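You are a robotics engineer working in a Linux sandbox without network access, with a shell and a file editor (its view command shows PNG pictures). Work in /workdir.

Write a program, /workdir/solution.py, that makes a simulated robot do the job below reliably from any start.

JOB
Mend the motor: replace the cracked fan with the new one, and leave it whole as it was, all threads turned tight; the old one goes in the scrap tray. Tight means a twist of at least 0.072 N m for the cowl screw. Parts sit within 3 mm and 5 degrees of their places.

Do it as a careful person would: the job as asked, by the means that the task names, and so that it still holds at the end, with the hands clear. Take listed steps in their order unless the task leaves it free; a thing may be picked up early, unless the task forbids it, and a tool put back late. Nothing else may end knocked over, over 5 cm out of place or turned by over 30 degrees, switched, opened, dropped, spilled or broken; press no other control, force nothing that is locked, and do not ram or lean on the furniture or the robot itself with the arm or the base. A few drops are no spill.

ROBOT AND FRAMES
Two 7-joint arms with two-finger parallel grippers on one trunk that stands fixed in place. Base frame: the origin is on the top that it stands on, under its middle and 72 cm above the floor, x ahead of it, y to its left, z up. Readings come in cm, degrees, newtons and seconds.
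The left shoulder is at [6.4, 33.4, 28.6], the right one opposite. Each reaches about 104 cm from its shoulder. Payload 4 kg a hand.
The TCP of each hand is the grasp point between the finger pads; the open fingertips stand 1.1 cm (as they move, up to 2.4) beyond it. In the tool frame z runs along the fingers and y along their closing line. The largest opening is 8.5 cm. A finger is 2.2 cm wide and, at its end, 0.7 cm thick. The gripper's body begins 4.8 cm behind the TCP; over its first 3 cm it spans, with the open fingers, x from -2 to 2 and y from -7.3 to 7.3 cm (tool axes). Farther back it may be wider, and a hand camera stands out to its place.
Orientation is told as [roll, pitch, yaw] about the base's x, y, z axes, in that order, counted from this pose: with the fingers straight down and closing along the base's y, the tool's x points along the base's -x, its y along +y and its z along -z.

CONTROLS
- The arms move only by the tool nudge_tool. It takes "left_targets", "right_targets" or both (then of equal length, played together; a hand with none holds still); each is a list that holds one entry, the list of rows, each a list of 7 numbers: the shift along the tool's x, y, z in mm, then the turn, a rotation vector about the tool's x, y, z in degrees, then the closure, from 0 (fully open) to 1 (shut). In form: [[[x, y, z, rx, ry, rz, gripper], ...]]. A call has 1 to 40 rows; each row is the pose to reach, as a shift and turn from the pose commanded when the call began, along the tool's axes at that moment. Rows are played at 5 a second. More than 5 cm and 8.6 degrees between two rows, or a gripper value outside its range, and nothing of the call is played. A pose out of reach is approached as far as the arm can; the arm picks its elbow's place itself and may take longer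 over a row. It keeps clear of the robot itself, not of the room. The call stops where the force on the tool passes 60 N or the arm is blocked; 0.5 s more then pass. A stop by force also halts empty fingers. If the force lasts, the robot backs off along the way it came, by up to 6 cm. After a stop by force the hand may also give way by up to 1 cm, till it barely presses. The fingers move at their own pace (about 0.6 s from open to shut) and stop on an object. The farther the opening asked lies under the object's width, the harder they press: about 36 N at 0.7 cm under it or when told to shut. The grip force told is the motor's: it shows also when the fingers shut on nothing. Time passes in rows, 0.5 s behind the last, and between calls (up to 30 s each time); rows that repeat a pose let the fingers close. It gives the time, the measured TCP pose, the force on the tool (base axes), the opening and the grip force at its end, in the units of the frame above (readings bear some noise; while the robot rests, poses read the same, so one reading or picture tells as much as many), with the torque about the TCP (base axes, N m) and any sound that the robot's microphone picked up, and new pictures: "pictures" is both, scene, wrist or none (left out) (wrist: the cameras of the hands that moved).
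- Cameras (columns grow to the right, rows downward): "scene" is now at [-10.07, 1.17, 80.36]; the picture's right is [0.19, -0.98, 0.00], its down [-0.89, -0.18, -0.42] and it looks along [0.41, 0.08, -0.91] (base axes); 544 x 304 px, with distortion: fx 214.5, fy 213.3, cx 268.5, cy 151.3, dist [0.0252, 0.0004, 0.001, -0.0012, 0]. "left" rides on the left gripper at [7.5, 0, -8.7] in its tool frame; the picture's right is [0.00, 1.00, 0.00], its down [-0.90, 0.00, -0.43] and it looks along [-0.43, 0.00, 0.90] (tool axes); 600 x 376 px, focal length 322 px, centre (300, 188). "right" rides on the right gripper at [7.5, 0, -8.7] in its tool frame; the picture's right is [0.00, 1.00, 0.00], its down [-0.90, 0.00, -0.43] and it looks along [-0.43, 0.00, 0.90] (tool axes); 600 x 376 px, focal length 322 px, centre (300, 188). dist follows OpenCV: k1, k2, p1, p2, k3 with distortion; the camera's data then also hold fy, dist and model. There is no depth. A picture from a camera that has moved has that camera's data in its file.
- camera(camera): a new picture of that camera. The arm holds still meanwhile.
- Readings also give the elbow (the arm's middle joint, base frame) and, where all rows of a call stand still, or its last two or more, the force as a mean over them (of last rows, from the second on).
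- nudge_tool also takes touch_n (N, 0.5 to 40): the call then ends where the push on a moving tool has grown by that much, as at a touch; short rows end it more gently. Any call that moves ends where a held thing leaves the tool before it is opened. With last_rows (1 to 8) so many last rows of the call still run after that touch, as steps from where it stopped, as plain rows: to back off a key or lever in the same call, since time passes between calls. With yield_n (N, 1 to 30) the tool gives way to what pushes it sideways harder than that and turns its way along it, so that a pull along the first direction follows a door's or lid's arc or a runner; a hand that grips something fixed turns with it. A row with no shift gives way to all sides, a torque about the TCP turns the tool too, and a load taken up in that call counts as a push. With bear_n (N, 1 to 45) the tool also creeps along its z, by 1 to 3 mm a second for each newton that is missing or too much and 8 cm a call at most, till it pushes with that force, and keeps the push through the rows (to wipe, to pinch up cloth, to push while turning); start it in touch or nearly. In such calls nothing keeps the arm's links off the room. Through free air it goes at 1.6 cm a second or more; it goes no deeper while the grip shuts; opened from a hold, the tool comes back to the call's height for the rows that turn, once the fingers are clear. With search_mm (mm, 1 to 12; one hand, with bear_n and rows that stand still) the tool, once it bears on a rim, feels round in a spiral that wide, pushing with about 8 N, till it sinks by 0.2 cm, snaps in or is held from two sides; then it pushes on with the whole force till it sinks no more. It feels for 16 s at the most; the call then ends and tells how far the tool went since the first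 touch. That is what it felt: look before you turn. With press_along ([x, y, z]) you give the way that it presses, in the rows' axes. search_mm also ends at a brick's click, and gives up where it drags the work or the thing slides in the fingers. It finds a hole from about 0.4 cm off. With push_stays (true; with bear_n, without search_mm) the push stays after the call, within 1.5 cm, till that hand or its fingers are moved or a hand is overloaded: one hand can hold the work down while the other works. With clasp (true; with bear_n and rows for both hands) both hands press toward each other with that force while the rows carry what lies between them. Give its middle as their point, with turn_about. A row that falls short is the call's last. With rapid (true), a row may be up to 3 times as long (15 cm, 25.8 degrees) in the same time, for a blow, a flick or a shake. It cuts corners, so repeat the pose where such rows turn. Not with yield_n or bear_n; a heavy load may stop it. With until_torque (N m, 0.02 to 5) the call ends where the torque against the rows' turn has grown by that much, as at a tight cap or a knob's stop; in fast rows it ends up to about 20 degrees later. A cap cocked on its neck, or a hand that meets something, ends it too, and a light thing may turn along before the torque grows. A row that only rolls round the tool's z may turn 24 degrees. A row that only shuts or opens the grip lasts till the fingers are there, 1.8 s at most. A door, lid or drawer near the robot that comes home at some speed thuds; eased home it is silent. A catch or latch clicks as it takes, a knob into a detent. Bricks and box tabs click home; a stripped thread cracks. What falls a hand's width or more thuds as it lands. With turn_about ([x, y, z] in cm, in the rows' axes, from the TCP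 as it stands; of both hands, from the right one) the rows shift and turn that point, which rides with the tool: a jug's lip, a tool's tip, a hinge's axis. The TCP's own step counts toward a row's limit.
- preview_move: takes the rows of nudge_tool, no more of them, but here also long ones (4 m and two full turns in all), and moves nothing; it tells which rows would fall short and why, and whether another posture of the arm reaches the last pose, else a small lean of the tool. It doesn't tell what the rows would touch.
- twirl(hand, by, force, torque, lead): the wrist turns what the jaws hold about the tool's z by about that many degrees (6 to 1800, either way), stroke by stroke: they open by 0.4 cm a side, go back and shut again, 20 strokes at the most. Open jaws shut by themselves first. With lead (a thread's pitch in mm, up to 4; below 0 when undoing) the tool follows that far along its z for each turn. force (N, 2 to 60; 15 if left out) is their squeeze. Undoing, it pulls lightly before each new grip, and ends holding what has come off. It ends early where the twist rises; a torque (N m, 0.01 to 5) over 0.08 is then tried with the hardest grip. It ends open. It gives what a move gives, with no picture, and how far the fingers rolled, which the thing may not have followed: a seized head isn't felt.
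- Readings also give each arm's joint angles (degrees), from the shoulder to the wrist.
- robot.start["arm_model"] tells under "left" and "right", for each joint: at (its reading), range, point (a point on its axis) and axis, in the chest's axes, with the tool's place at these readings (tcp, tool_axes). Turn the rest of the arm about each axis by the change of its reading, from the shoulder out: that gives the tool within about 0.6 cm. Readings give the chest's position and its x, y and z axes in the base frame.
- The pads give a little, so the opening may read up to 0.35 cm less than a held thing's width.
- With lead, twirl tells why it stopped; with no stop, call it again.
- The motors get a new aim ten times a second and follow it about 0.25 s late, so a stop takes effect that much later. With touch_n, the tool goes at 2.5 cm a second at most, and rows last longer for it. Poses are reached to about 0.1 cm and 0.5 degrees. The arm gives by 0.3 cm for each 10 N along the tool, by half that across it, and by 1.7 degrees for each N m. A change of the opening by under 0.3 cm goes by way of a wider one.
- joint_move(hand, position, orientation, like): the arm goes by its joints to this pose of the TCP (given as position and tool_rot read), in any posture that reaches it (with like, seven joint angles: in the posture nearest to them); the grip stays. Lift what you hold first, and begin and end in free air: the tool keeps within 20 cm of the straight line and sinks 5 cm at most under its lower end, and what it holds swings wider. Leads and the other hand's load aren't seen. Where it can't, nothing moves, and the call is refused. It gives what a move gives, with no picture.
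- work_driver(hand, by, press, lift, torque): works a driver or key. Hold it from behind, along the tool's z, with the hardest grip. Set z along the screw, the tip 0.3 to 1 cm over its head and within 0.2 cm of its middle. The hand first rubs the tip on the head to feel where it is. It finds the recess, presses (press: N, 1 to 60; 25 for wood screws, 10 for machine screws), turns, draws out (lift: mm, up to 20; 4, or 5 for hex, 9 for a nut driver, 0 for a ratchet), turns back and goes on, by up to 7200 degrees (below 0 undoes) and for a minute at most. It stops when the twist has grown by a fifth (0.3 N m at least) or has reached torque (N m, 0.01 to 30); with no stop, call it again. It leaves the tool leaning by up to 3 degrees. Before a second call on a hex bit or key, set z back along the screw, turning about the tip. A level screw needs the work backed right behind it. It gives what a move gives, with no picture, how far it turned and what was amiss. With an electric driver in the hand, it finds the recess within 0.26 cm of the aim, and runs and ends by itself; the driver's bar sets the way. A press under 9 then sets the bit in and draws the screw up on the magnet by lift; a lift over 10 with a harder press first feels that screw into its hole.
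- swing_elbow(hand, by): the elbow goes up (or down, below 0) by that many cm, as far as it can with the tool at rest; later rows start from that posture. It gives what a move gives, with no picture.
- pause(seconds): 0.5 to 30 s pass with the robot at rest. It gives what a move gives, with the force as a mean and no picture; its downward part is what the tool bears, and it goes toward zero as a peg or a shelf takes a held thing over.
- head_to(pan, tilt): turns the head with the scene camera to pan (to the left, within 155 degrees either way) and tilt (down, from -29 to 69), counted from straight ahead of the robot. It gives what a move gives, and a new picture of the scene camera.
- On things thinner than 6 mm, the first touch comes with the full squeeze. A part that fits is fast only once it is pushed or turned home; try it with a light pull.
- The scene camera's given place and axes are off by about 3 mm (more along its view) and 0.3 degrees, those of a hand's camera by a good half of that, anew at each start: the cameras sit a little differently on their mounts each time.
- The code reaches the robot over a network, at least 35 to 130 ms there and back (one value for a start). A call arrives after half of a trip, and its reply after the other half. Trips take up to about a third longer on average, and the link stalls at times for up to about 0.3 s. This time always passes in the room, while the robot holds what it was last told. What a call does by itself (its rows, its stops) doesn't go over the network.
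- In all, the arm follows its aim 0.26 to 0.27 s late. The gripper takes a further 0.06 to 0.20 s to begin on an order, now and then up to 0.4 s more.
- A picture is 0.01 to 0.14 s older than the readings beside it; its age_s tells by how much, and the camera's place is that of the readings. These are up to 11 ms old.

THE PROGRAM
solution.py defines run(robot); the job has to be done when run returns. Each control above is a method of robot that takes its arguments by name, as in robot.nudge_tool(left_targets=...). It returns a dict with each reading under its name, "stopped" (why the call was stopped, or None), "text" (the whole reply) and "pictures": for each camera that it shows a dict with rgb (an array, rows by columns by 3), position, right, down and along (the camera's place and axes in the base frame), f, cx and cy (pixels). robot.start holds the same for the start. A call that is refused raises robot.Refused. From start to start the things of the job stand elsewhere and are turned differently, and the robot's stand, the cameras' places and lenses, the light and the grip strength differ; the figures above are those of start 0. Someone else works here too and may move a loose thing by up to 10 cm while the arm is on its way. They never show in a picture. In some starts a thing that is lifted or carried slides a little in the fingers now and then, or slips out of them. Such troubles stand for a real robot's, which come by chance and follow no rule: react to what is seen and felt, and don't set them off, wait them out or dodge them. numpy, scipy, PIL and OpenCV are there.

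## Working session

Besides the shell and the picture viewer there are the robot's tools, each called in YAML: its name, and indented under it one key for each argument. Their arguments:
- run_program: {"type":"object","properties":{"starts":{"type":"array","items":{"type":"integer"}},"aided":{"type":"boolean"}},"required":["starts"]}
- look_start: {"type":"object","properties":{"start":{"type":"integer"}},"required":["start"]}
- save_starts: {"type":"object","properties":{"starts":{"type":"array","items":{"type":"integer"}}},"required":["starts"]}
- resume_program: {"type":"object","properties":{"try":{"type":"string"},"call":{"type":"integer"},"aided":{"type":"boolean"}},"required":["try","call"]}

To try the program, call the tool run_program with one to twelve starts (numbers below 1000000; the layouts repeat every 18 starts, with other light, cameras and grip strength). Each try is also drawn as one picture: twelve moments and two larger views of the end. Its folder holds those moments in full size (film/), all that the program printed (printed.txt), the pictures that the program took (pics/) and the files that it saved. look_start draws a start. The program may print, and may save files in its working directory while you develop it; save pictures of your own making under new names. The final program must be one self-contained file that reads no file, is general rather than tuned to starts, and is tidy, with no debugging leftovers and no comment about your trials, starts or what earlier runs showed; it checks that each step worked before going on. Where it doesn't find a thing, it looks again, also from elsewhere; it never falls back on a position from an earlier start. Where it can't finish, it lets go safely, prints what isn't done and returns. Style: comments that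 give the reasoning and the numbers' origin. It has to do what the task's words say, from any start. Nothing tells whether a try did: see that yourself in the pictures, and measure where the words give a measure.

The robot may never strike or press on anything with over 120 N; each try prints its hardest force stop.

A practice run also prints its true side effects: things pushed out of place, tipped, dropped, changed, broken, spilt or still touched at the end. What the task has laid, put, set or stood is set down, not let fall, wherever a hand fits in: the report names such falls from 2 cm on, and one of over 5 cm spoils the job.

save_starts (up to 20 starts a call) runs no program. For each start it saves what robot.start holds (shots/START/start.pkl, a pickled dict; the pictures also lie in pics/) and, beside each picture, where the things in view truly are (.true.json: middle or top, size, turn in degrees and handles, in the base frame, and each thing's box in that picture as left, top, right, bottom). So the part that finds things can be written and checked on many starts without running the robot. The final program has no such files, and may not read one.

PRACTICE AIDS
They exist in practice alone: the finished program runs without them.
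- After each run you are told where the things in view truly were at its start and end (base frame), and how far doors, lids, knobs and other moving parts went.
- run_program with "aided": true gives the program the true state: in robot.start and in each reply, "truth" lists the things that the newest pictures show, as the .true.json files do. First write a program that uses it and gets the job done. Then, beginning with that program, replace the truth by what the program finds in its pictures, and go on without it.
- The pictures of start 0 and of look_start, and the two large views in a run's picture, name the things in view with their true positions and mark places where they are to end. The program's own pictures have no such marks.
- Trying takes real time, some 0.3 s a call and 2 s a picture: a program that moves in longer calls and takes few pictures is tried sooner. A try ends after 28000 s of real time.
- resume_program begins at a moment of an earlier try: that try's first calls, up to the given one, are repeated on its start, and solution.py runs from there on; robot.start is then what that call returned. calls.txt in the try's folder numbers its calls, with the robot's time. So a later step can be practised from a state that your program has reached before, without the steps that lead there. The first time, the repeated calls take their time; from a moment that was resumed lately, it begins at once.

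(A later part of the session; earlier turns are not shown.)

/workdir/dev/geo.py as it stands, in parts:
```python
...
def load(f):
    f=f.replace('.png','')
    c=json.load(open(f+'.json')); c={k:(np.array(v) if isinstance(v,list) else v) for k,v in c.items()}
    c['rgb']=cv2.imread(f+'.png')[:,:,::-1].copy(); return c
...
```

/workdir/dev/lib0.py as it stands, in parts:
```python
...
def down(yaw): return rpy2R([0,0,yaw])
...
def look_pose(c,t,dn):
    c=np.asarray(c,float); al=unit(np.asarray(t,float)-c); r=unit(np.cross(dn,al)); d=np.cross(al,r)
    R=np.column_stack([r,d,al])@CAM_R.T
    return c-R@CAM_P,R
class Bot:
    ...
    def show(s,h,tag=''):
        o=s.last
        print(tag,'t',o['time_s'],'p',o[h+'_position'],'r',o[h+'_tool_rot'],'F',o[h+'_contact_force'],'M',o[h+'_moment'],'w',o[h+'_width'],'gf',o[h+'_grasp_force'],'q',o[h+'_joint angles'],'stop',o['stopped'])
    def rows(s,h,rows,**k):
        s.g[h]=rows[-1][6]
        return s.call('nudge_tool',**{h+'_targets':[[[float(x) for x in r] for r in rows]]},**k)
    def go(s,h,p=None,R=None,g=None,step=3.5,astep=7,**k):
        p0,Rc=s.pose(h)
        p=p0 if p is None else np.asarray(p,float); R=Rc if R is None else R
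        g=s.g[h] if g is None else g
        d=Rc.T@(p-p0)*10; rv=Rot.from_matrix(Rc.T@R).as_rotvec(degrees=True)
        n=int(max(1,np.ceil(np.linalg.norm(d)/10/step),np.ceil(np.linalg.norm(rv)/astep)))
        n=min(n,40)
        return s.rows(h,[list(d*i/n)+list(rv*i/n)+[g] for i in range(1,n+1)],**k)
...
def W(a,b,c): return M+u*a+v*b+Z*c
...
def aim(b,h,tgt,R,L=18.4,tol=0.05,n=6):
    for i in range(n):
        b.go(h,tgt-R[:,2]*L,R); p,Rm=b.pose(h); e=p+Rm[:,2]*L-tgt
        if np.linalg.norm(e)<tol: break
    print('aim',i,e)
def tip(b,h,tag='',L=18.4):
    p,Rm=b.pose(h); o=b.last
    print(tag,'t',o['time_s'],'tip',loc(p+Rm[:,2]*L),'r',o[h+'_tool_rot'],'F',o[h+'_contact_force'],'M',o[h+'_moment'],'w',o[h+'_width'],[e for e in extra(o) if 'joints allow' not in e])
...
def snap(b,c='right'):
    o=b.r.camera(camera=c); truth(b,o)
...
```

View /workdir/v/a.png

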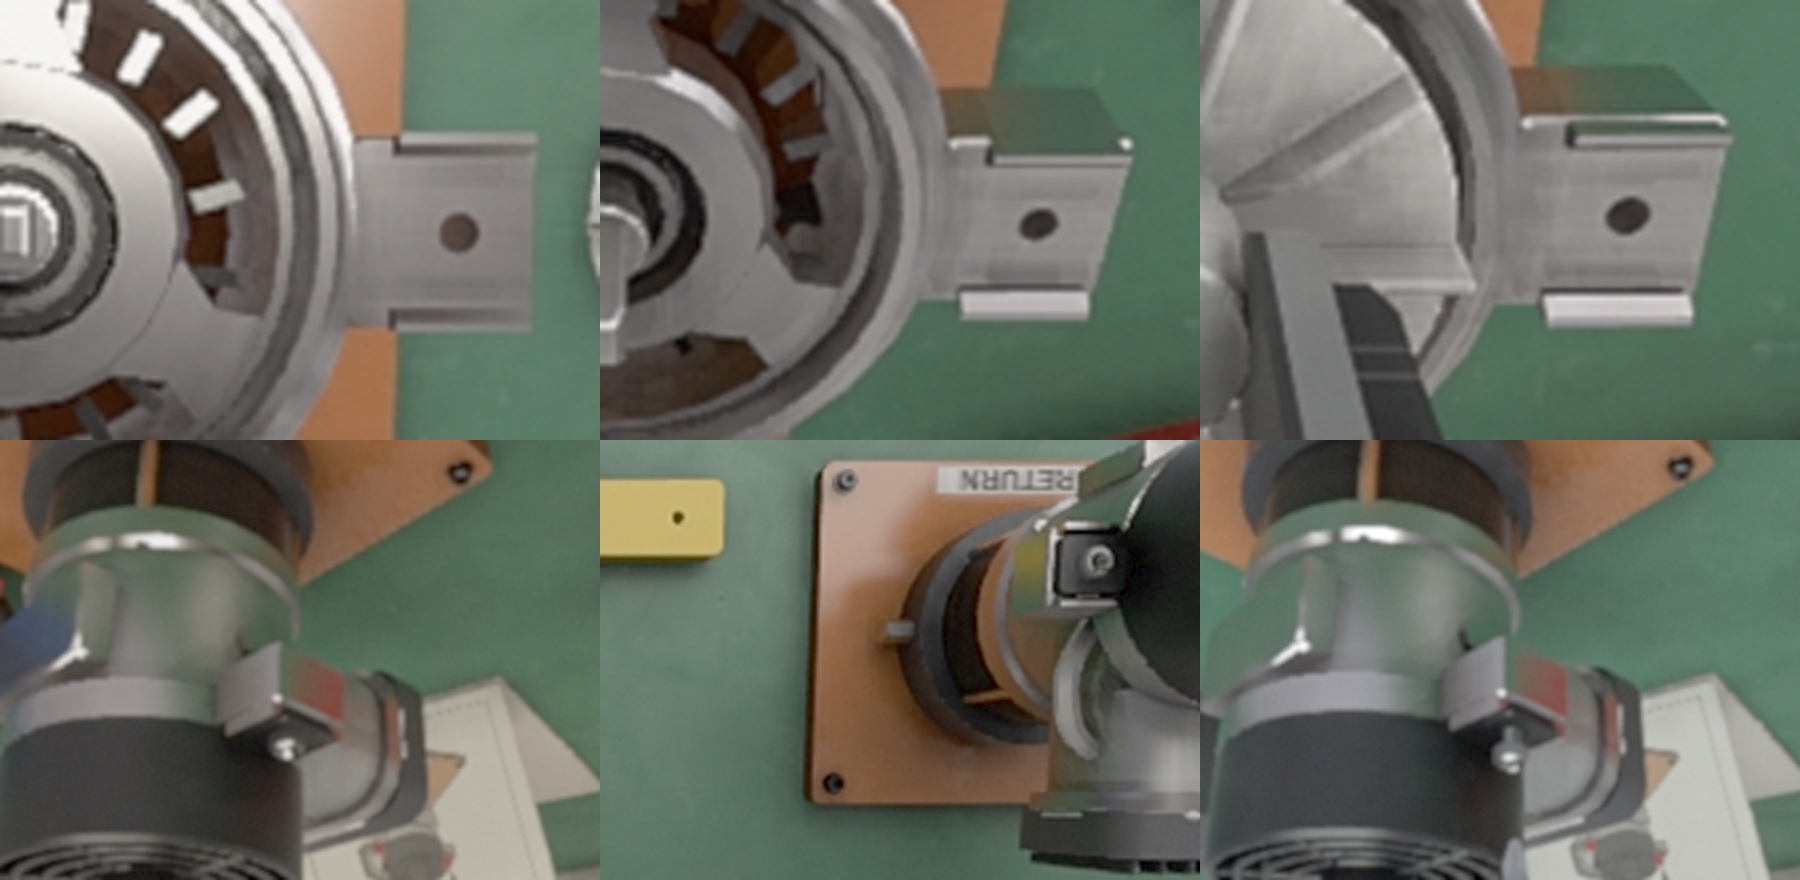

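```bash
cd /workdir; ls; ls dev runs; cat dev/lib0.py; echo ------; tail -n 60 solution.py
```

```text
dev
pics
runs
shots
solution.py
start0
v
dev:
crop.py
geo.py
kin.py
lib0.py
lr.sh
m1.py
m2.py
m3.py
sheet.py

runs:
002_start1
003_start0
004_start0
005_start0
006_start0
007_start0
008_start0
009_start0
010_start0
010_start18
010_start36
010_start54
011_start0
011_start108
011_start126
011_start18
011_start36
011_start54
011_start72
011_start90
012_start0
012_start36
013_start0
014_start0
import numpy as np, cv2, pickle
from scipy.spatial.transform import Rotation as Rot
R0=np.diag([-1.,1.,-1.])
CAM_P=np.array([7.5,0,-8.7])
_a=np.radians(25.5)
CAM_R=np.array([[0,1,0],[-np.cos(_a),0,-np.sin(_a)],[-np.sin(_a),0,np.cos(_a)]]).T
def rpy2R(r): return Rot.from_euler('xyz',r,degrees=True).as_matrix()@R0
def R2rpy(R): return Rot.from_matrix(R@R0).as_euler('xyz',degrees=True)
def down(yaw): return rpy2R([0,0,yaw])
def unit(v):
    v=np.asarray(v,float); return v/np.linalg.norm(v)
def look_pose(c,t,dn):
    c=np.asarray(c,float); al=unit(np.asarray(t,float)-c); r=unit(np.cross(dn,al)); d=np.cross(al,r)
    R=np.column_stack([r,d,al])@CAM_R.T
    return c-R@CAM_P,R
class Bot:
    def __init__(s,robot):
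        s.r=robot; s.last=robot.start; s.g={'left':0.,'right':0.}; s.n=0
    def pose(s,h): return np.array(s.last[h+'_position']),rpy2R(s.last[h+'_tool_rot'])
    def call(s,name,**k):
        o=getattr(s.r,name)(**k)
        if 'left_position' in o: s.last=o
        return o
    def show(s,h,tag=''):
        o=s.last
        print(tag,'t',o['time_s'],'p',o[h+'_position'],'r',o[h+'_tool_rot'],'F',o[h+'_contact_force'],'M',o[h+'_moment'],'w',o[h+'_width'],'gf',o[h+'_grasp_force'],'q',o[h+'_joint angles'],'stop',o['stopped'])
    def rows(s,h,rows,**k):
        s.g[h]=rows[-1][6]
        return s.call('nudge_tool',**{h+'_targets':[[[float(x) for x in r] for r in rows]]},**k)
    def go(s,h,p=None,R=None,g=None,step=3.5,astep=7,**k):
        p0,Rc=s.pose(h)
        p=p0 if p is None else np.asarray(p,float); R=Rc if R is None else R
        g=s.g[h] if g is None else g
        d=Rc.T@(p-p0)*10; rv=Rot.from_matrix(Rc.T@R).as_rotvec(degrees=True)
        n=int(max(1,np.ceil(np.linalg.norm(d)/10/step),np.ceil(np.linalg.norm(rv)/astep)))
        n=min(n,40)
        return s.rows(h,[list(d*i/n)+list(rv*i/n)+[g] for i in range(1,n+1)],**k)
    def pic(s,c,name=None):
        o=s.r.camera(camera=c); p=o['pictures'][c]
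        return p
M=np.array([37.5,12,0]); u=unit([1,1,0]); v=unit([-1,1,0]); Z=np.array([0,0,1.])
def W(a,b,c): return M+u*a+v*b+Z*c
np.set_printoptions(precision=2,suppress=True)
def loc(p): return np.array([(p-M)@u,(p-M)@v,p[2]])
def extra(o):
    return [l for l in o['text'].split('\n') if not l.startswith(('left_','right_','chest','head pan','time_s'))]
def view(b,h,c,t,dn):
    p,R=look_pose(c,t,dn)
    b.go(h,p,R); b.go(h,p,R); b.show(h); return b.pic(h)
def aim(b,h,tgt,R,L=18.4,tol=0.05,n=6):
    for i in range(n):
        b.go(h,tgt-R[:,2]*L,R); p,Rm=b.pose(h); e=p+Rm[:,2]*L-tgt
        if np.linalg.norm(e)<tol: break
    print('aim',i,e)
def tip(b,h,tag='',L=18.4):
    p,Rm=b.pose(h); o=b.last
    print(tag,'t',o['time_s'],'tip',loc(p+Rm[:,2]*L),'r',o[h+'_tool_rot'],'F',o[h+'_contact_force'],'M',o[h+'_moment'],'w',o[h+'_width'],[e for e in extra(o) if 'joints allow' not in e])
import os,time
def startno():
    import re
    m=re.search(r'start(\d+)',os.getcwd()); return int(m.group(1)) if m else -1
def grab_driver(b,h='left'):
    R=down(135)
    b.go('right',[30,-30,35])
    b.go(h,W(27,7.1,30),R); aim(b,h,W(27,7.1,25),R,L=0); aim(b,h,W(27,7.1,19.4),R,L=0)
    b.rows(h,[[0]*6+[1]]*2); b.go(h,W(27,7.1,37),R); b.go(h,W(-5.8,0,37),R)
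    p,Rr=look_pose(W(-20,-14,22),W(-5.8,0,14),unit(W(-5.8,0,19)-W(-20,-14,19)))
    b.go('right',p,Rr)
def undo(b,h,x,n=30):
    R=down(135)
    aim(b,h,W(x,0,13.8),R); tip(b,h)
    b.rows(h,[[0,0,i*0.7,0,0,0,1] for i in range(1,21)],touch_n=2); tip(b,h,'touch')
    b.rows(h,[[0,0,0,0,0,0,1]]*n,bear_n=12); tip(b,h,'bear')
def truth(b,o=None):
    o=o or b.last
    for t in o.get('truth',[]):
        if 'screw' in t['name'] and 'driver' not in t['name']: print('   ',t['name'],t.get('centre'),t.get('yaw'),t.get('tilt'))
def snap(b,c='right'):
    o=b.r.camera(camera=c); truth(b,o)
def canon(b,h,p,yaw):
    sy=33 if h=='left' else -33; sg=-1 if h=='left' else 1
    be=np.degrees(np.arctan2(p[1]-sy,p[0]-6))
    like=[sg*be,10,0,85,0,85,sg*((yaw-be)%360-180)]
    b.call('joint_move',hand=h,position=[float(x) for x in p],orientation=[0.,0.,float(yaw)],like=[float(x) for x in like])
def grab_driver(b,h='left',yaw=135):
    R=down(yaw)
    b.go('right',[30,-30,40])
    canon(b,h,W(15,0,40),yaw); b.show(h)
    b.go(h,W(27,7.1,30),R); aim(b,h,W(27,7.1,25),R,L=0,n=2); aim(b,h,W(27,7.1,19.4),R,L=0,n=3)
    b.rows(h,[[0]*6+[1]]*2); b.go(h,W(27,7.1,37),R)
def undo(b,h,x,n=30,yaw=135):
    R=down(yaw)
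    b.go(h,W(x,0,37),R)
    aim(b,h,W(x,0,13.8),R); tip(b,h)
    b.rows(h,[[0,0,0,0,0,0,1]]*n,bear_n=12); tip(b,h,'bear')
    b.rows(h,[[0,0,0,0,0,0,1]]*4,bear_n=1)
    b.rows(h,[[0,0,-i*2,0,0,0,1] for i in range(1,6)]+[[0,0,-50,0,0,0,1]])
def put_driver(b,h,yaw=135):
    R=down(yaw)
    b.go(h,W(27,7.1,37),R); aim(b,h,W(27,7.1,8),R)
    b.go(h,W(27,7.1,19.0),R,touch_n=5); tip(b,h,'put'); b.rows(h,[[0]*7]*2); b.go(h,W(27,7.1,30),R)
def truth(b,o=None):
    o=o or b.last
    print('   ',[(t['name'],list(loc(np.array(t['centre'])).round(1).tolist()),t.get('yaw'),t.get('tilt')) for t in o.get('truth',[]) if t['name'] in('cowl screw','fan cowl','cracked fan','new fan')])
------
    import re
    m=re.search(r'start(\d+)',os.getcwd()); return int(m.group(1)) if m else -1
def grab_driver(b,h='left'):
    R=down(135)
    b.go('right',[30,-30,35])
    b.go(h,W(27,7.1,30),R); aim(b,h,W(27,7.1,25),R,L=0); aim(b,h,W(27,7.1,19.4),R,L=0)
    b.rows(h,[[0]*6+[1]]*2); b.go(h,W(27,7.1,37),R); b.go(h,W(-5.8,0,37),R)
    p,Rr=look_pose(W(-20,-14,22),W(-5.8,0,14),unit(W(-5.8,0,19)-W(-20,-14,19)))
    b.go('right',p,Rr)
def undo(b,h,x,n=30):
    R=down(135)
    aim(b,h,W(x,0,13.8),R); tip(b,h)
    b.rows(h,[[0,0,i*0.7,0,0,0,1] for i in range(1,21)],touch_n=2); tip(b,h,'touch')
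    b.rows(h,[[0,0,0,0,0,0,1]]*n,bear_n=12); tip(b,h,'bear')
def truth(b,o=None):
    o=o or b.last
    for t in o.get('truth',[]):
        if 'screw' in t['name'] and 'driver' not in t['name']: print('   ',t['name'],t.get('centre'),t.get('yaw'),t.get('tilt'))
def snap(b,c='right'):
    o=b.r.camera(camera=c); truth(b,o)
def canon(b,h,p,yaw):
    sy=33 if h=='left' else -33; sg=-1 if h=='left' else 1
    be=np.degrees(np.arctan2(p[1]-sy,p[0]-6))
    like=[sg*be,10,0,85,0,85,sg*((yaw-be)%360-180)]
    b.call('joint_move',hand=h,position=[float(x) for x in p],orientation=[0.,0.,float(yaw)],like=[float(x) for x in like])
def grab_driver(b,h='left',yaw=135):
    R=down(yaw)
    b.go('right',[30,-30,40])
    canon(b,h,W(15,0,40),yaw); b.show(h)
    b.go(h,W(27,7.1,30),R); aim(b,h,W(27,7.1,25),R,L=0,n=2); aim(b,h,W(27,7.1,19.4),R,L=0,n=3)
    b.rows(h,[[0]*6+[1]]*2); b.go(h,W(27,7.1,37),R)
def undo(b,h,x,n=30,yaw=135):
    R=down(yaw)
    b.go(h,W(x,0,37),R)
    aim(b,h,W(x,0,13.8),R); tip(b,h)
    b.rows(h,[[0,0,0,0,0,0,1]]*n,bear_n=12); tip(b,h,'bear')
    b.rows(h,[[0,0,0,0,0,0,1]]*4,bear_n=1)
    b.rows(h,[[0,0,-i*2,0,0,0,1] for i in range(1,6)]+[[0,0,-50,0,0,0,1]])
def put_driver(b,h,yaw=135):
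    R=down(yaw)
    b.go(h,W(27,7.1,37),R); aim(b,h,W(27,7.1,8),R)
    b.go(h,W(27,7.1,19.0),R,touch_n=5); tip(b,h,'put'); b.rows(h,[[0]*7]*2); b.go(h,W(27,7.1,30),R)
def truth(b,o=None):
    o=o or b.last
    print('   ',[(t['name'],list(loc(np.array(t['centre'])).round(1).tolist()),t.get('yaw'),t.get('tilt')) for t in o.get('truth',[]) if t['name'] in('cowl screw','fan cowl','cracked fan','new fan')])
def run(robot):
    b=Bot(robot); h='left'; R=down(135); b.g[h]=1
    b.go(h,W(-17,19,26),R); b.go(h,W(-16,18,15),R)
    Rt=Rot.from_rotvec(np.cross(Z,unit([7,-20,0]))*np.radians(7)).as_matrix()@R
    b.go(h,[12,11.5,6],Rt); b.show(h)
    b.rows(h,[[0,0,i*1.5,0,0,0,1] for i in range(1,31)],touch_n=3); tip(b,h,'down',L=0); b.show(h); snap(b,h)
    b.rows(h,[[0]*6+[0.5]]*2); b.go(h,[12,11.5,15],Rt); snap(b,h); b.go(h,W(-16,10,28),R)
    view(b,h,W(0,0,29),W(0,1,14),v)
    view(b,h,W(0,-9,27),W(0,1,14),v)
    b.go(h,W(-16.6,0,28),R)
    Rf=down(66)
    b.go(h,W(-16.6,-0.2,10),Rf,g=0.5); aim(b,h,W(-16.6,-0.2,3.7),Rf,L=0); snap(b,h)
    b.rows(h,[[0]*6+[1]]*2); b.show(h); snap(b,h)
    b.go(h,W(-16.6,0,22),Rf); b.go(h,W(0,0,22),R); aim(b,h,W(0,0,19.3),R,L=0); snap(b,h)
    b.rows(h,[[0,0,i*0.8,0,0,0,1] for i in range(1,41)],touch_n=4); tip(b,h,'down',L=0); snap(b,h)
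```

```bash
cd /workdir; cat dev/kin.py dev/geo.py dev/sheet.py dev/crop.py dev/lr.sh; tail -n 20 runs/014_start0/calls.txt; ls runs/014_start0 runs/014_start0/pics | head -80
```

```text
import numpy as np, pickle, json
from scipy.spatial.transform import Rotation as Rot
from scipy.optimize import least_squares
import sys; sys.path.insert(0,'/workdir/dev')
from lib0 import down, rpy2R
class Kin:
    def __init__(s,start,h):
        m=start['arm_model'][h]; C=np.array(start['chest axes']).T; c=np.array(start['chest position'])
        s.q0=np.array(m['at']); s.rng=np.array(m['range']); s.pt=np.array(m['point'])@C.T+c
        s.ax=np.array(m['axis'])@C.T; s.ax/=np.linalg.norm(s.ax,axis=1)[:,None]
        s.tcp=C@np.array(m['tcp'])+c; s.R=rpy2R(start[h+'_tool_rot'])
    def fk(s,q):
        R=np.eye(3); t=np.zeros(3); pts=[]
        Rs=Rot.from_rotvec(s.ax*np.radians(q-s.q0)[:,None]).as_matrix()
        for Ri,p in zip(Rs,s.pt):
            pts.append(R@p+t); t=t+R@(p-Ri@p); R=R@Ri
        return R@s.tcp+t,R@s.R,np.array(pts)
    def ik(s,p,R):
        b=np.degrees(np.arctan2(p[1]-s.pt[0,1],p[0]-s.pt[0,0]))
        yaw=np.degrees(np.arctan2(-R[0,1],R[1,1])); sg=np.sign(s.ax[0,2])
        q=np.array([sg*b,10,0,100,0,70,sg*((yaw-b)%360-180)]); q=np.clip(q,s.rng[:,0]+1,s.rng[:,1]-1)
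        def res(q):
            pp,RR,_=s.fk(q); return np.r_[pp-p,Rot.from_matrix(RR@R.T).as_rotvec(degrees=True)*0.5,q[2]*0.003]
        r=least_squares(res,q,bounds=(s.rng[:,0],s.rng[:,1]),xtol=1e-5,ftol=1e-5)
        return r.x,np.linalg.norm(r.fun[:6])
def things(i):
    T={}
    for c in ['scene','left','right']:
        for t in json.load(open(f'/workdir/shots/{i}/pics/000_{c}.true.json'))['things']:
            T[t['name']]=t
    return T
if __name__=='__main__':
    np.set_printoptions(precision=0,suppress=True)
    for i in [0,2,1,4,10,11]:
        st=pickle.load(open(f'shots/{i}/start.pkl','rb')); T=things(i); k=Kin(st,'left'); kr=Kin(st,'right')
        M=np.array(T['fan cowl']['centre'])*[1,1,0]; a=T['fan cowl']['yaw']; u=np.array([np.cos(np.radians(a)),np.sin(np.radians(a)),0]); v=np.array([-u[1],u[0],0]); Z=np.array([0,0,1.])
        print('layout',i,M,a)
        for n,p in [('driver',M+27*u+7.1*v+19.4*Z),('driver up',M+27*u+7.1*v+38*Z),('screw+',M+5.8*u+31.7*Z),('screw- up',M-5.8*u+38*Z),('screw-',M-5.8*u+31.7*Z),('rack',M+17*u-5*v+4*Z),('knob',M+16*Z),('fan',np.array(T['new fan']['centre'])+Z*2.5),('tray',np.array(T['scrap tray'].get('top',T['scrap tray'].get('centre')))*[1,1,0]+Z*4.5)]:
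            b=np.degrees(np.arctan2(p[1]-33,p[0]-6)); q,e=k.ik(p,down(b+180))
            br=np.degrees(np.arctan2(p[1]+33,p[0]-6)); qr,er=kr.ik(p,down(br+180))
            print('  %-9s'%n,p,'bearing-yaw %4.0f'%((b-a+180)%360-180),q,'%.1f'%e,' right err %.1f'%er)
import json,numpy as np,cv2
def load(f):
    f=f.replace('.png','')
    c=json.load(open(f+'.json')); c={k:(np.array(v) if isinstance(v,list) else v) for k,v in c.items()}
    c['rgb']=cv2.imread(f+'.png')[:,:,::-1].copy(); return c
def ray(c,x,y):
    d=c['right']*(x-c['cx'])/c['f']+c['down']*(y-c['cy'])/c['f']+c['along']; return d/np.linalg.norm(d)
def tri(obs):
    A=np.zeros((3,3)); b=np.zeros(3)
    for c,x,y in obs:
        d=ray(c,x,y); P=np.eye(3)-np.outer(d,d); A+=P; b+=P@c['position']
    p=np.linalg.solve(A,b)
    return p,[np.linalg.norm(np.cross(p-c['position'],ray(c,x,y))) for c,x,y in obs]
def onz(c,x,y,z):
    d=ray(c,x,y); return c['position']+d*(z-c['position'][2])/d[2]
def onplane(c,x,y,p,n):
    d=ray(c,x,y); return c['position']+d*((p-c['position'])@n)/(d@n)
import cv2,glob,sys,numpy as np,os
# usage: sheet.py out scale cols files...
out,sc,cols=sys.argv[1],float(sys.argv[2]),int(sys.argv[3])
ims=[]
for f in sys.argv[4:]:
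    im=cv2.imread(f)
    g=float(os.environ.get('GAMMA',1))
    im=(255*(im/255.)**g).astype(np.uint8)
    im=cv2.resize(im,(int(600*sc),int(376*sc)),interpolation=cv2.INTER_CUBIC)
    cv2.putText(im,f.replace('runs/','').replace('/pics','').replace('.png',''),(5,16),0,0.5,(0,255,255),1)
    ims.append(im)
while len(ims)%cols: ims.append(np.zeros_like(ims[0]))
cv2.imwrite(out,np.vstack([np.hstack(ims[i:i+cols]) for i in range(0,len(ims),cols)]))
import cv2,sys,numpy as np,os
# crop.py out cols x0,y0,x1,y1 scale files...
out,cols=sys.argv[1],int(sys.argv[2]); x0,y0,x1,y1=map(int,sys.argv[3].split(',')); sc=float(sys.argv[4])
ims=[]
for f in sys.argv[5:]:
    im=cv2.imread(f)[y0:y1,x0:x1]
    im=(255*(im/255.)**float(os.environ.get('GAMMA',0.7))).astype(np.uint8)
    im=cv2.resize(im,None,fx=sc,fy=sc,interpolation=cv2.INTER_CUBIC)
    cv2.putText(im,f.replace('runs/','').replace('/pics','').replace('.png','').replace('_start','s'),(3,12),0,0.4,(0,255,255),1)
    ims.append(im)
while len(ims)%cols: ims.append(np.zeros_like(ims[0]))
cv2.imwrite(out,np.vstack([np.hstack(ims[i:i+cols]) for i in range(0,len(ims),cols)]))
# lr.sh run n : last n left and right pictures, cropped
python3 dev/crop.py v/a.png $2 250,70,350,170 4 $(ls runs/$1*/pics/*_left.png | tail -n $2);python3 dev/crop.py v/b.png $2 250,80,350,230 4 $(ls runs/$1*/pics/*_right.png | tail -n $2); python3 -c "
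import cv2,numpy as np
cv2.imwrite('v/a.png',np.vstack([cv2.imread('v/a.png'),cv2.imread('v/b.png')]))"
98 137.3 s camera
99 139.2 s nudge_tool
100 141.9 s nudge_tool
101 143.0 s nudge_tool
102 143.8 s nudge_tool
103 144.6 s nudge_tool
104 144.7 s camera
105 146.2 s nudge_tool
106 146.3 s camera
107 148.2 s nudge_tool
108 150.9 s nudge_tool
109 151.7 s nudge_tool
110 152.5 s nudge_tool
111 153.3 s nudge_tool
112 154.2 s nudge_tool
113 155.0 s nudge_tool
114 155.8 s nudge_tool
115 155.9 s camera
116 164.1 s nudge_tool
117 164.2 s camera
runs/014_start0:
calls.txt
film
film.png
pics
printed.txt
solution.py

runs/014_start0/pics:
104_left.json
104_left.png
110_left.json
110_left.png
113_left.json
113_left.png
118_left.json
118_left.png
121_left.json
121_left.png
128_left.json
128_left.png
130_left.json
130_left.png
140_left.json
140_left.png
143_left.json
143_left.png
```

View /workdir/runs/014_start0/film.png

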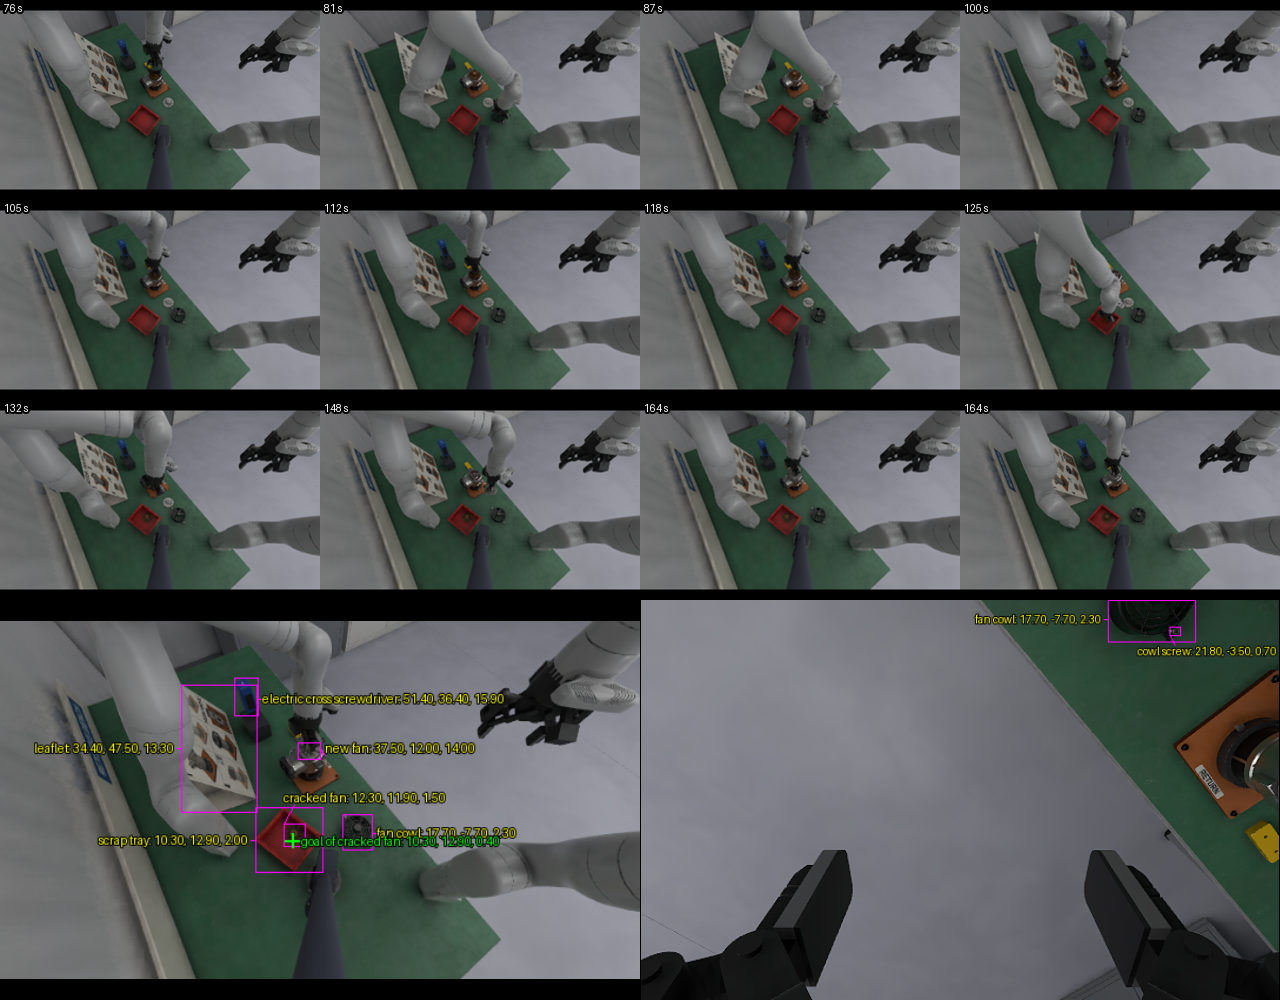

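View /workdir/start0/pics/000_scene.png

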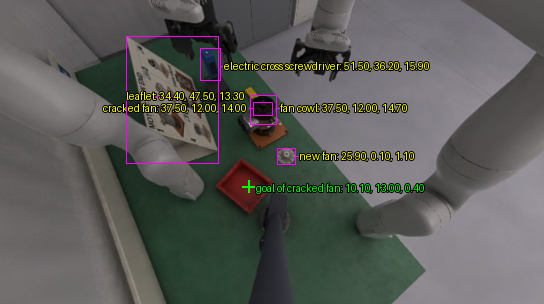

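```bash
cd /workdir; cat runs/014_start0/printed.txt | cut -c1-260; python3 -c "
import json
for t in json.load(open('shots/0/pics/000_scene.true.json'))['things']: print(t)"
```

```text
 t 124.8 p [11.99, 11.52, 5.98] r [-3.1, -6.0, 134.9] F [0.1, 0.5, -0.6] M [-0.03, -0.01, 0.03] w 2.4 gf 35.8 q [63.0, 25.2, -13.8, 139.4, 13.7, 23.5, -43.6] stop None
down t 127.1 tip [-18.29  17.83   5.07] r [-3.1, -6.1, 134.9] F [-0.6, -0.7, -0.2] M [0.05, -0.01, 0.01] w 2.4 ["stopped in row 8 (left hand): the force on the tool changed by as much as was asked; the commanded pose now lies on the row's line, as far along as
 t 127.1 p [11.96, 11.67, 5.07] r [-3.1, -6.1, 134.9] F [-0.6, -0.7, -0.2] M [0.05, -0.01, 0.01] w 2.4 gf 35.8 q [64.2, 26.9, -12.5, 140.1, 14.7, 21.0, -44.5] stop stopped in row 8 (left hand): the force on the tool changed by as much as was asked; the command
    [('new fan', [-16.6, -0.2, 1.1], -24.0, 0), ('fan cowl', [-27.9, 0.1, 2.3], 45.0, 0), ('cracked fan', [-18.2, 17.9, 2.5], 46.0, 17)]
    [('new fan', [-16.6, -0.2, 1.1], -24.0, 0), ('fan cowl', [-27.9, 0.1, 2.3], 45.0, 0), ('cracked fan', [-17.9, 17.7, 1.5], 53.0, 0)]
 t 134.5 p [34.86, 14.61, 18.18] r [0.0, 21.3, 135.2] F [0.0, -0.9, -0.5] M [0.01, 0.01, -0.03] w 4.24 gf 0.0 q [27.3, 3.4, 1.1, 135.2, -18.1, 22.1, 34.3] stop None
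 t 137.2 p [37.31, 12.03, 19.99] r [0.1, -12.4, 134.9] F [-0.5, -0.3, 0.9] M [0.0, 0.02, -0.01] w 4.24 gf 0.1 q [37.4, 24.6, 3.0, 97.3, 1.0, 70.4, 10.1] stop None
aim 2 [ 0.01 -0.    0.03]
    [('new fan', [-16.6, -0.2, 1.1], -24.0, 0), ('fan cowl', [-27.9, 0.1, 2.3], 45.0, 0), ('cowl screw', [-22.1, 0.1, 0.7], -163.0, 0), ('cracked fan', [-17.9, 17.7, 1.5], 53.0, 0)]
 t 146.2 p [25.91, 0.13, 3.71] r [0.0, 0.0, 65.7] F [0.1, 0.8, 0.0] M [0.0, -0.03, -0.02] w 2.4 gf 35.5 q [50.2, 36.4, -11.7, 117.8, 15.4, 27.2, 40.8] stop None
    [('new fan', [-16.6, -0.2, 1.1], -24.0, 0), ('fan cowl', [-27.9, 0.1, 2.3], 45.0, 0), ('cowl screw', [-22.1, 0.1, 0.7], -163.0, 0), ('cracked fan', [-17.9, 17.7, 1.5], 53.0, 0)]
aim 5 [0.05 0.05 0.06]
    [('new fan', [0.1, -0.1, 16.8], 45.0, 1), ('fan cowl', [-27.9, 0.1, 2.3], 45.0, 0), ('cowl screw', [-22.1, 0.1, 0.7], -163.0, 0), ('cracked fan', [-17.9, 17.7, 1.5], 53.0, 0)]
down t 164.1 tip [ 0.03  0.04 16.6 ] r [0.6, 0.1, 134.9] F [-0.3, 0.5, 1.1] M [0.02, 0.0, 0.0] w 2.4 ["stopped in row 38 (left hand): the force on the tool changed by as much as was asked; the commanded pose now lies on the row's line, as far along as the tool
    [('new fan', [0.0, 0.0, 14.0], 45.0, 1), ('fan cowl', [-27.9, 0.1, 2.3], 45.0, 0), ('cowl screw', [-22.1, 0.1, 0.7], -163.0, 0), ('cracked fan', [-17.9, 17.7, 1.5], 53.0, 0)]
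{'name': 'new fan', 'centre': [25.9, 0.1, 1.1], 'size': [7.2, 7.2, 2.2], 'yaw': -24.0, 'tilt': 0, 'foot_top_z': [0.0, 2.2], 'box': [277, 148, 295, 164]}
{'name': 'fan cowl', 'centre': [37.5, 12.0, 14.7], 'size': [13.4, 9.2, 4.6], 'yaw': 45.0, 'tilt': 0, 'foot_top_z': [12.4, 17.0], 'box': [250, 95, 276, 124]}
{'name': 'cowl screw', 'centre': [33.4, 7.9, 12.5], 'size': [0.9, 0.9, 1.4], 'yaw': 45.0, 'tilt': 0, 'foot_top_z': [11.8, 13.2]}
{'name': 'cowl screw', 'centre': [41.6, 16.1, 12.5], 'size': [0.9, 0.9, 1.4], 'yaw': 45.0, 'tilt': 0, 'foot_top_z': [11.8, 13.2]}
{'name': 'cracked fan', 'centre': [37.5, 12.0, 14.0], 'size': [7.2, 7.2, 2.2], 'yaw': 45.0, 'tilt': 0, 'foot_top_z': [12.9, 15.1], 'box': [253, 102, 272, 115]}
{'name': 'scrap tray', 'top': [10.1, 13.0, 0.4], 'size': [11.2, 13.2], 'yaw': -26.0}
{'name': 'electric cross screwdriver', 'centre': [51.5, 36.2, 15.9], 'size': [4.2, 4.2, 13.4], 'yaw': 45.0, 'tilt': 0, 'foot_top_z': [9.2, 22.6], 'box': [200, 48, 220, 80]}
{'name': 'way bar (green end pushed in: it drives in; red: o', 'centre': [51.2, 36.5, 10.8], 'moves': 'slides', 'axis': [0.71, -0.71, 0.01], 'now': -0.5, 'shut_open': [-0.5, 0.5]}
{'name': 'leaflet', 'centre': [34.4, 47.5, 13.3], 'size': [42.0, 19.3, 26.5], 'yaw': 34.0, 'tilt': 0, 'foot_top_z': [0.0, 26.5], 'box': [126, 36, 218, 163]}
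```

```bash
cd /workdir; python3 - <<'E'
import json,glob
for i in range(18):
    for c in ['scene','left','right']:
        ts=[t for t in json.load(open(f'shots/{i}/pics/000_{c}.true.json'))['things'] if 'way bar' in t['name']]
        if ts: print(i,ts[0]['now'],ts[0]['axis'],ts[0]['centre']); break
E
cat dev/lib0.py > solution.py; cat >> solution.py <<'E'
def run(robot):
    b=Bot(robot); h='left'; R=down(135); b.g[h]=1
    b.rows(h,[[0]*6+[0.5]]*2); b.go(h,W(0,0,27),R); snap(b,h)
    b.go(h,W(-27.9,0.1,22),R); aim(b,h,W(-27.9,0.1,12),R,L=0,n=2); aim(b,h,W(-27.9,0.1,6.0),R,L=0,n=3)
    b.rows(h,[[0]*6+[1]]*2); b.show(h)
    b.go(h,W(-27.9,0.1,26),R); b.go(h,W(0,0,26),R); aim(b,h,W(0,0,22.5),R,L=0); snap(b,h)
    p,Rr=look_pose(W(-6,-20,20),W(0,0,13),-Z)
    b.go('right',p,Rr); b.go('right',p,Rr); snap(b)
    b.rows(h,[[0,0,i*1.2,0,0,0,1] for i in range(1,41)],touch_n=4); tip(b,h,'down',L=0); snap(b)
    b.rows(h,[[0]*6+[0.5]]*2); b.go(h,W(0,0,30),R); snap(b); snap(b,h)
    R=down(45)
    b.go(h,W(27,7.1,32),R,g=0); aim(b,h,W(27,7.1,25),R,L=0,n=2); aim(b,h,W(27,7.1,19.4),R,L=0,n=3)
    b.rows(h,[[0]*6+[1]]*2); b.show(h); b.go(h,W(27,7.1,37),R); snap(b,h)
    R=down(135)
    b.go(h,W(12,0,37),R); aim(b,h,W(11.2,0,20.4),R,L=0,n=3); snap(b,h); snap(b)
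    for i in range(8):
        b.go(h,W(10.4-0.25*i,0,20.4),R); tip(b,h,'push',L=0)
        if i in (3,5,7): b.r.camera(camera='right')
        if b.last['left_contact_force'][0]>8: break
    b.go(h,W(12,0,20.4),R); snap(b); snap(b,h)
E
```

```text
0 -0.5 [0.71, -0.71, 0.01] [51.2, 36.5, 10.8]
2 -0.5 [0.71, -0.71, 0.01] [58.3, 43.6, 10.8]
7 -0.5 [0.71, -0.71, 0.01] [51.2, 36.5, 10.8]
8 -0.5 [0.71, -0.71, 0.01] [58.3, 43.6, 10.8]
```

resume_program:
  try: "014_start0"
  call: 117
  aided: true

```text
start 0: the program ran to its end; ended at 222 s after 51 calls; force stops 0; side effects: ret driver power is still touched; picture: runs/015_start0/film.png
truly, at the start (base frame, cm): new fan middle [25.9, 0.1, 1.1], turned -24.0 degrees; fan cowl middle [37.5, 12.0, 14.7], turned 45.0 degrees; cowl screw middle [33.4, 7.9, 12.5], turned 45.0 degrees; cowl screw middle [41.6, 16.1, 12.5], turned 45.0 degrees; cracked fan middle [37.5, 12.0, 14.0], turned 45.0 degrees; scrap tray top [10.1, 13.0, 0.4], turned -26.0 degrees; electric cross screwdriver middle [51.5, 36.2, 15.9], turned 45.0 degrees; way bar (green end pushed in: it drives in; red: o middle [51.2, 36.5, 10.8], slid to -0.5 (shut -0.5, open 0.5); leaflet middle [34.4, 47.5, 13.3], turned 34.0 degrees
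truly, at the end (base frame, cm): new fan middle [37.5, 12.0, 14.0], turned 45.0 degrees; fan cowl middle [37.5, 12.0, 14.7], turned 45.0 degrees; cowl screw middle [33.4, 7.9, 13.0], turned 137.0 degrees; cowl screw middle [41.6, 16.1, 13.0], turned 166.0 degrees; cracked fan middle [12.3, 11.9, 1.5], turned 51.0 degrees; scrap tray top [10.3, 12.9, 0.4], turned -26.0 degrees; electric cross screwdriver middle [45.8, 20.3, 16.9], turned 135.0 degrees; way bar (green end pushed in: it drives in; red: o middle [46.1, 20.7, 11.9], slid to 0.5 (shut -0.5, open 0.5); electric cross screwdriver shaft middle [45.8, 20.3, 6.5], turned to 6730.4 degrees (shut 0.0, open 360.0); leaflet middle [34.4, 47.5, 13.3], turned 34.0 degrees; scrap tray middle [10.3, 12.9, 2.0], turned 64.0 degrees
truly, parts that move: way bar (green end pushed in: it drives in; red: o slides from -5 (shut) to 5 (open) mm: -5 at the start, -5 to 5 on the way, 5 at the end; electric cross screwdriver shaft turns from 0 (shut) to 360 (open) degrees: 6730.4 at the start, 6730.4 to 6730.4 on the way, 6730.4 at the end
acked fan', [-17.9, 17.7, 1.5], 51.0, 0)]
    [('new fan', [0.0, 0.0, 14.0], 45.0, 0), ('fan cowl', [0.0, 0.0, 14.7], 45.0, 0), ('cowl screw', [-5.8, 0.0, 13.0], 137.0, 0), ('cowl screw', [5.8, -0.0, 13.0], 166.0, 0), ('cracked fan', [-17.9, 17.7, 1.5], 51.0, 0)]
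aim 1 [-0.01  0.05 -0.06]
aim 1 [ 0.02 -0.01 -0.02]
 t 205.5 p [51.6, 36.11, 19.39] r [0.0, 0.1, 45.0] F [0.8, -0.2, 0.2] M [0.0, 0.02, -0.01] w 4.23 gf 35.6 q [-6.2, 26.4, -3.1, 94.1, 1.6, 59.6, 137.6] stop None
    [('new fan', [0.0, 0.0, 14.0], 45.0, 0), ('fan cowl', [0.0, 0.0, 14.7], 45.0, 0), ('cowl screw', [-5.8, 0.0, 13.0], 137.0, 0), ('cowl screw', [5.8, -0.0, 13.0], 166.0, 0), ('cracked fan', [-17.9, 17.7, 1.5], 51.0, 0)]
aim 2 [0.02 0.01 0.  ]
    [('new fan', [0.0, 0.0, 14.0], 45.0, 0), ('fan cowl', [0.0, 0.0, 14.7], 45.0, 0), ('cowl screw', [-5.8, 0.0, 13.0], 137.0, 0), ('cowl screw', [5.8, -0.0, 13.0], 166.0, 0), ('cracked fan', [-17.9, 17.7, 1.5], 51.0, 0)]
    [('new fan', [0.0, 0.0, 14.0], 45.0, 0), ('fan cowl', [0.0, 0.0, 14.7], 45.0, 0), ('cowl screw', [-5.8, 0.0, 13.0], 137.0, 0), ('cowl screw', [5.8, -0.0, 13.0], 166.0, 0), ('cracked fan', [-17.9, 17.7, 1.5], 51.0, 0)]
push t 214.9 tip [10.44  0.02 20.45] r [-0.1, -0.2, 135.0] F [-0.5, 0.7, -3.5] M [0.01, 0.05, 0.01] w 4.23 []
push t 215.7 tip [10.15 -0.06 20.42] r [-0.1, -0.2, 135.0] F [0.0, 0.9, -2.9] M [0.01, 0.02, -0.01] w 4.23 []
push t 216.7 tip [ 9.9  0.  20.4] r [0.2, 0.3, 135.0] F [-1.0, -0.6, -2.4] M [-0.02, -0.01, -0.03] w 4.23 []
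push t 217.5 tip [ 9.76 -0.03 20.42] r [-0.5, 0.0, 135.1] F [2.4, 1.2, -3.3] M [0.09, -0.21, 0.03] w 4.23 []
push t 218.4 tip [ 9.28  0.08 20.35] r [0.4, 0.0, 135.0] F [0.0, 0.5, -2.4] M [-0.03, 0.01, -0.01] w 4.23 ['heard: click']
push t 219.2 tip [ 9.14 -0.08 20.38] r [0.0, 0.2, 135.0] F [-0.5, -0.1, -2.6] M [0.0, 0.02, 0.03] w 4.23 []
push t 220.2 tip [ 8.94  0.   20.4 ] r [-0.3, -0.2, 135.1] F [-0.2, -0.2, -3.3] M [-0.01, 0.01, -0.02] w 4.23 []
push t 221.0 tip [ 8.84  0.   20.37] r [-0.2, 0.0, 134.7] F [2.5, 2.5, -4.1] M [0.17, -0.28, 0.0] w 4.23 []
    [('new fan', [0.0, 0.0, 14.0], 45.0, 0), ('fan cowl', [0.0, 0.0, 14.7], 45.0, 0), ('cowl screw', [-5.8, 0.0, 13.0], 137.0, 0), ('cowl screw', [5.8, -0.0, 13.0], 166.0, 0), ('cracked fan', [-17.9, 17.7, 1.5], 51.0, 0)]
    [('new fan', [0.0, 0.0, 14.0], 45.0, 0), ('fan cowl', [0.0, 0.0, 14.7], 45.0, 0), ('cowl screw', [-5.8, 0.0, 13.0], 137.0, 0), ('cowl screw', [5.8, -0.0, 13.0], 166.0, 0), ('cracked fan', [-17.9, 17.7, 1.5], 51.0, 0)]
```

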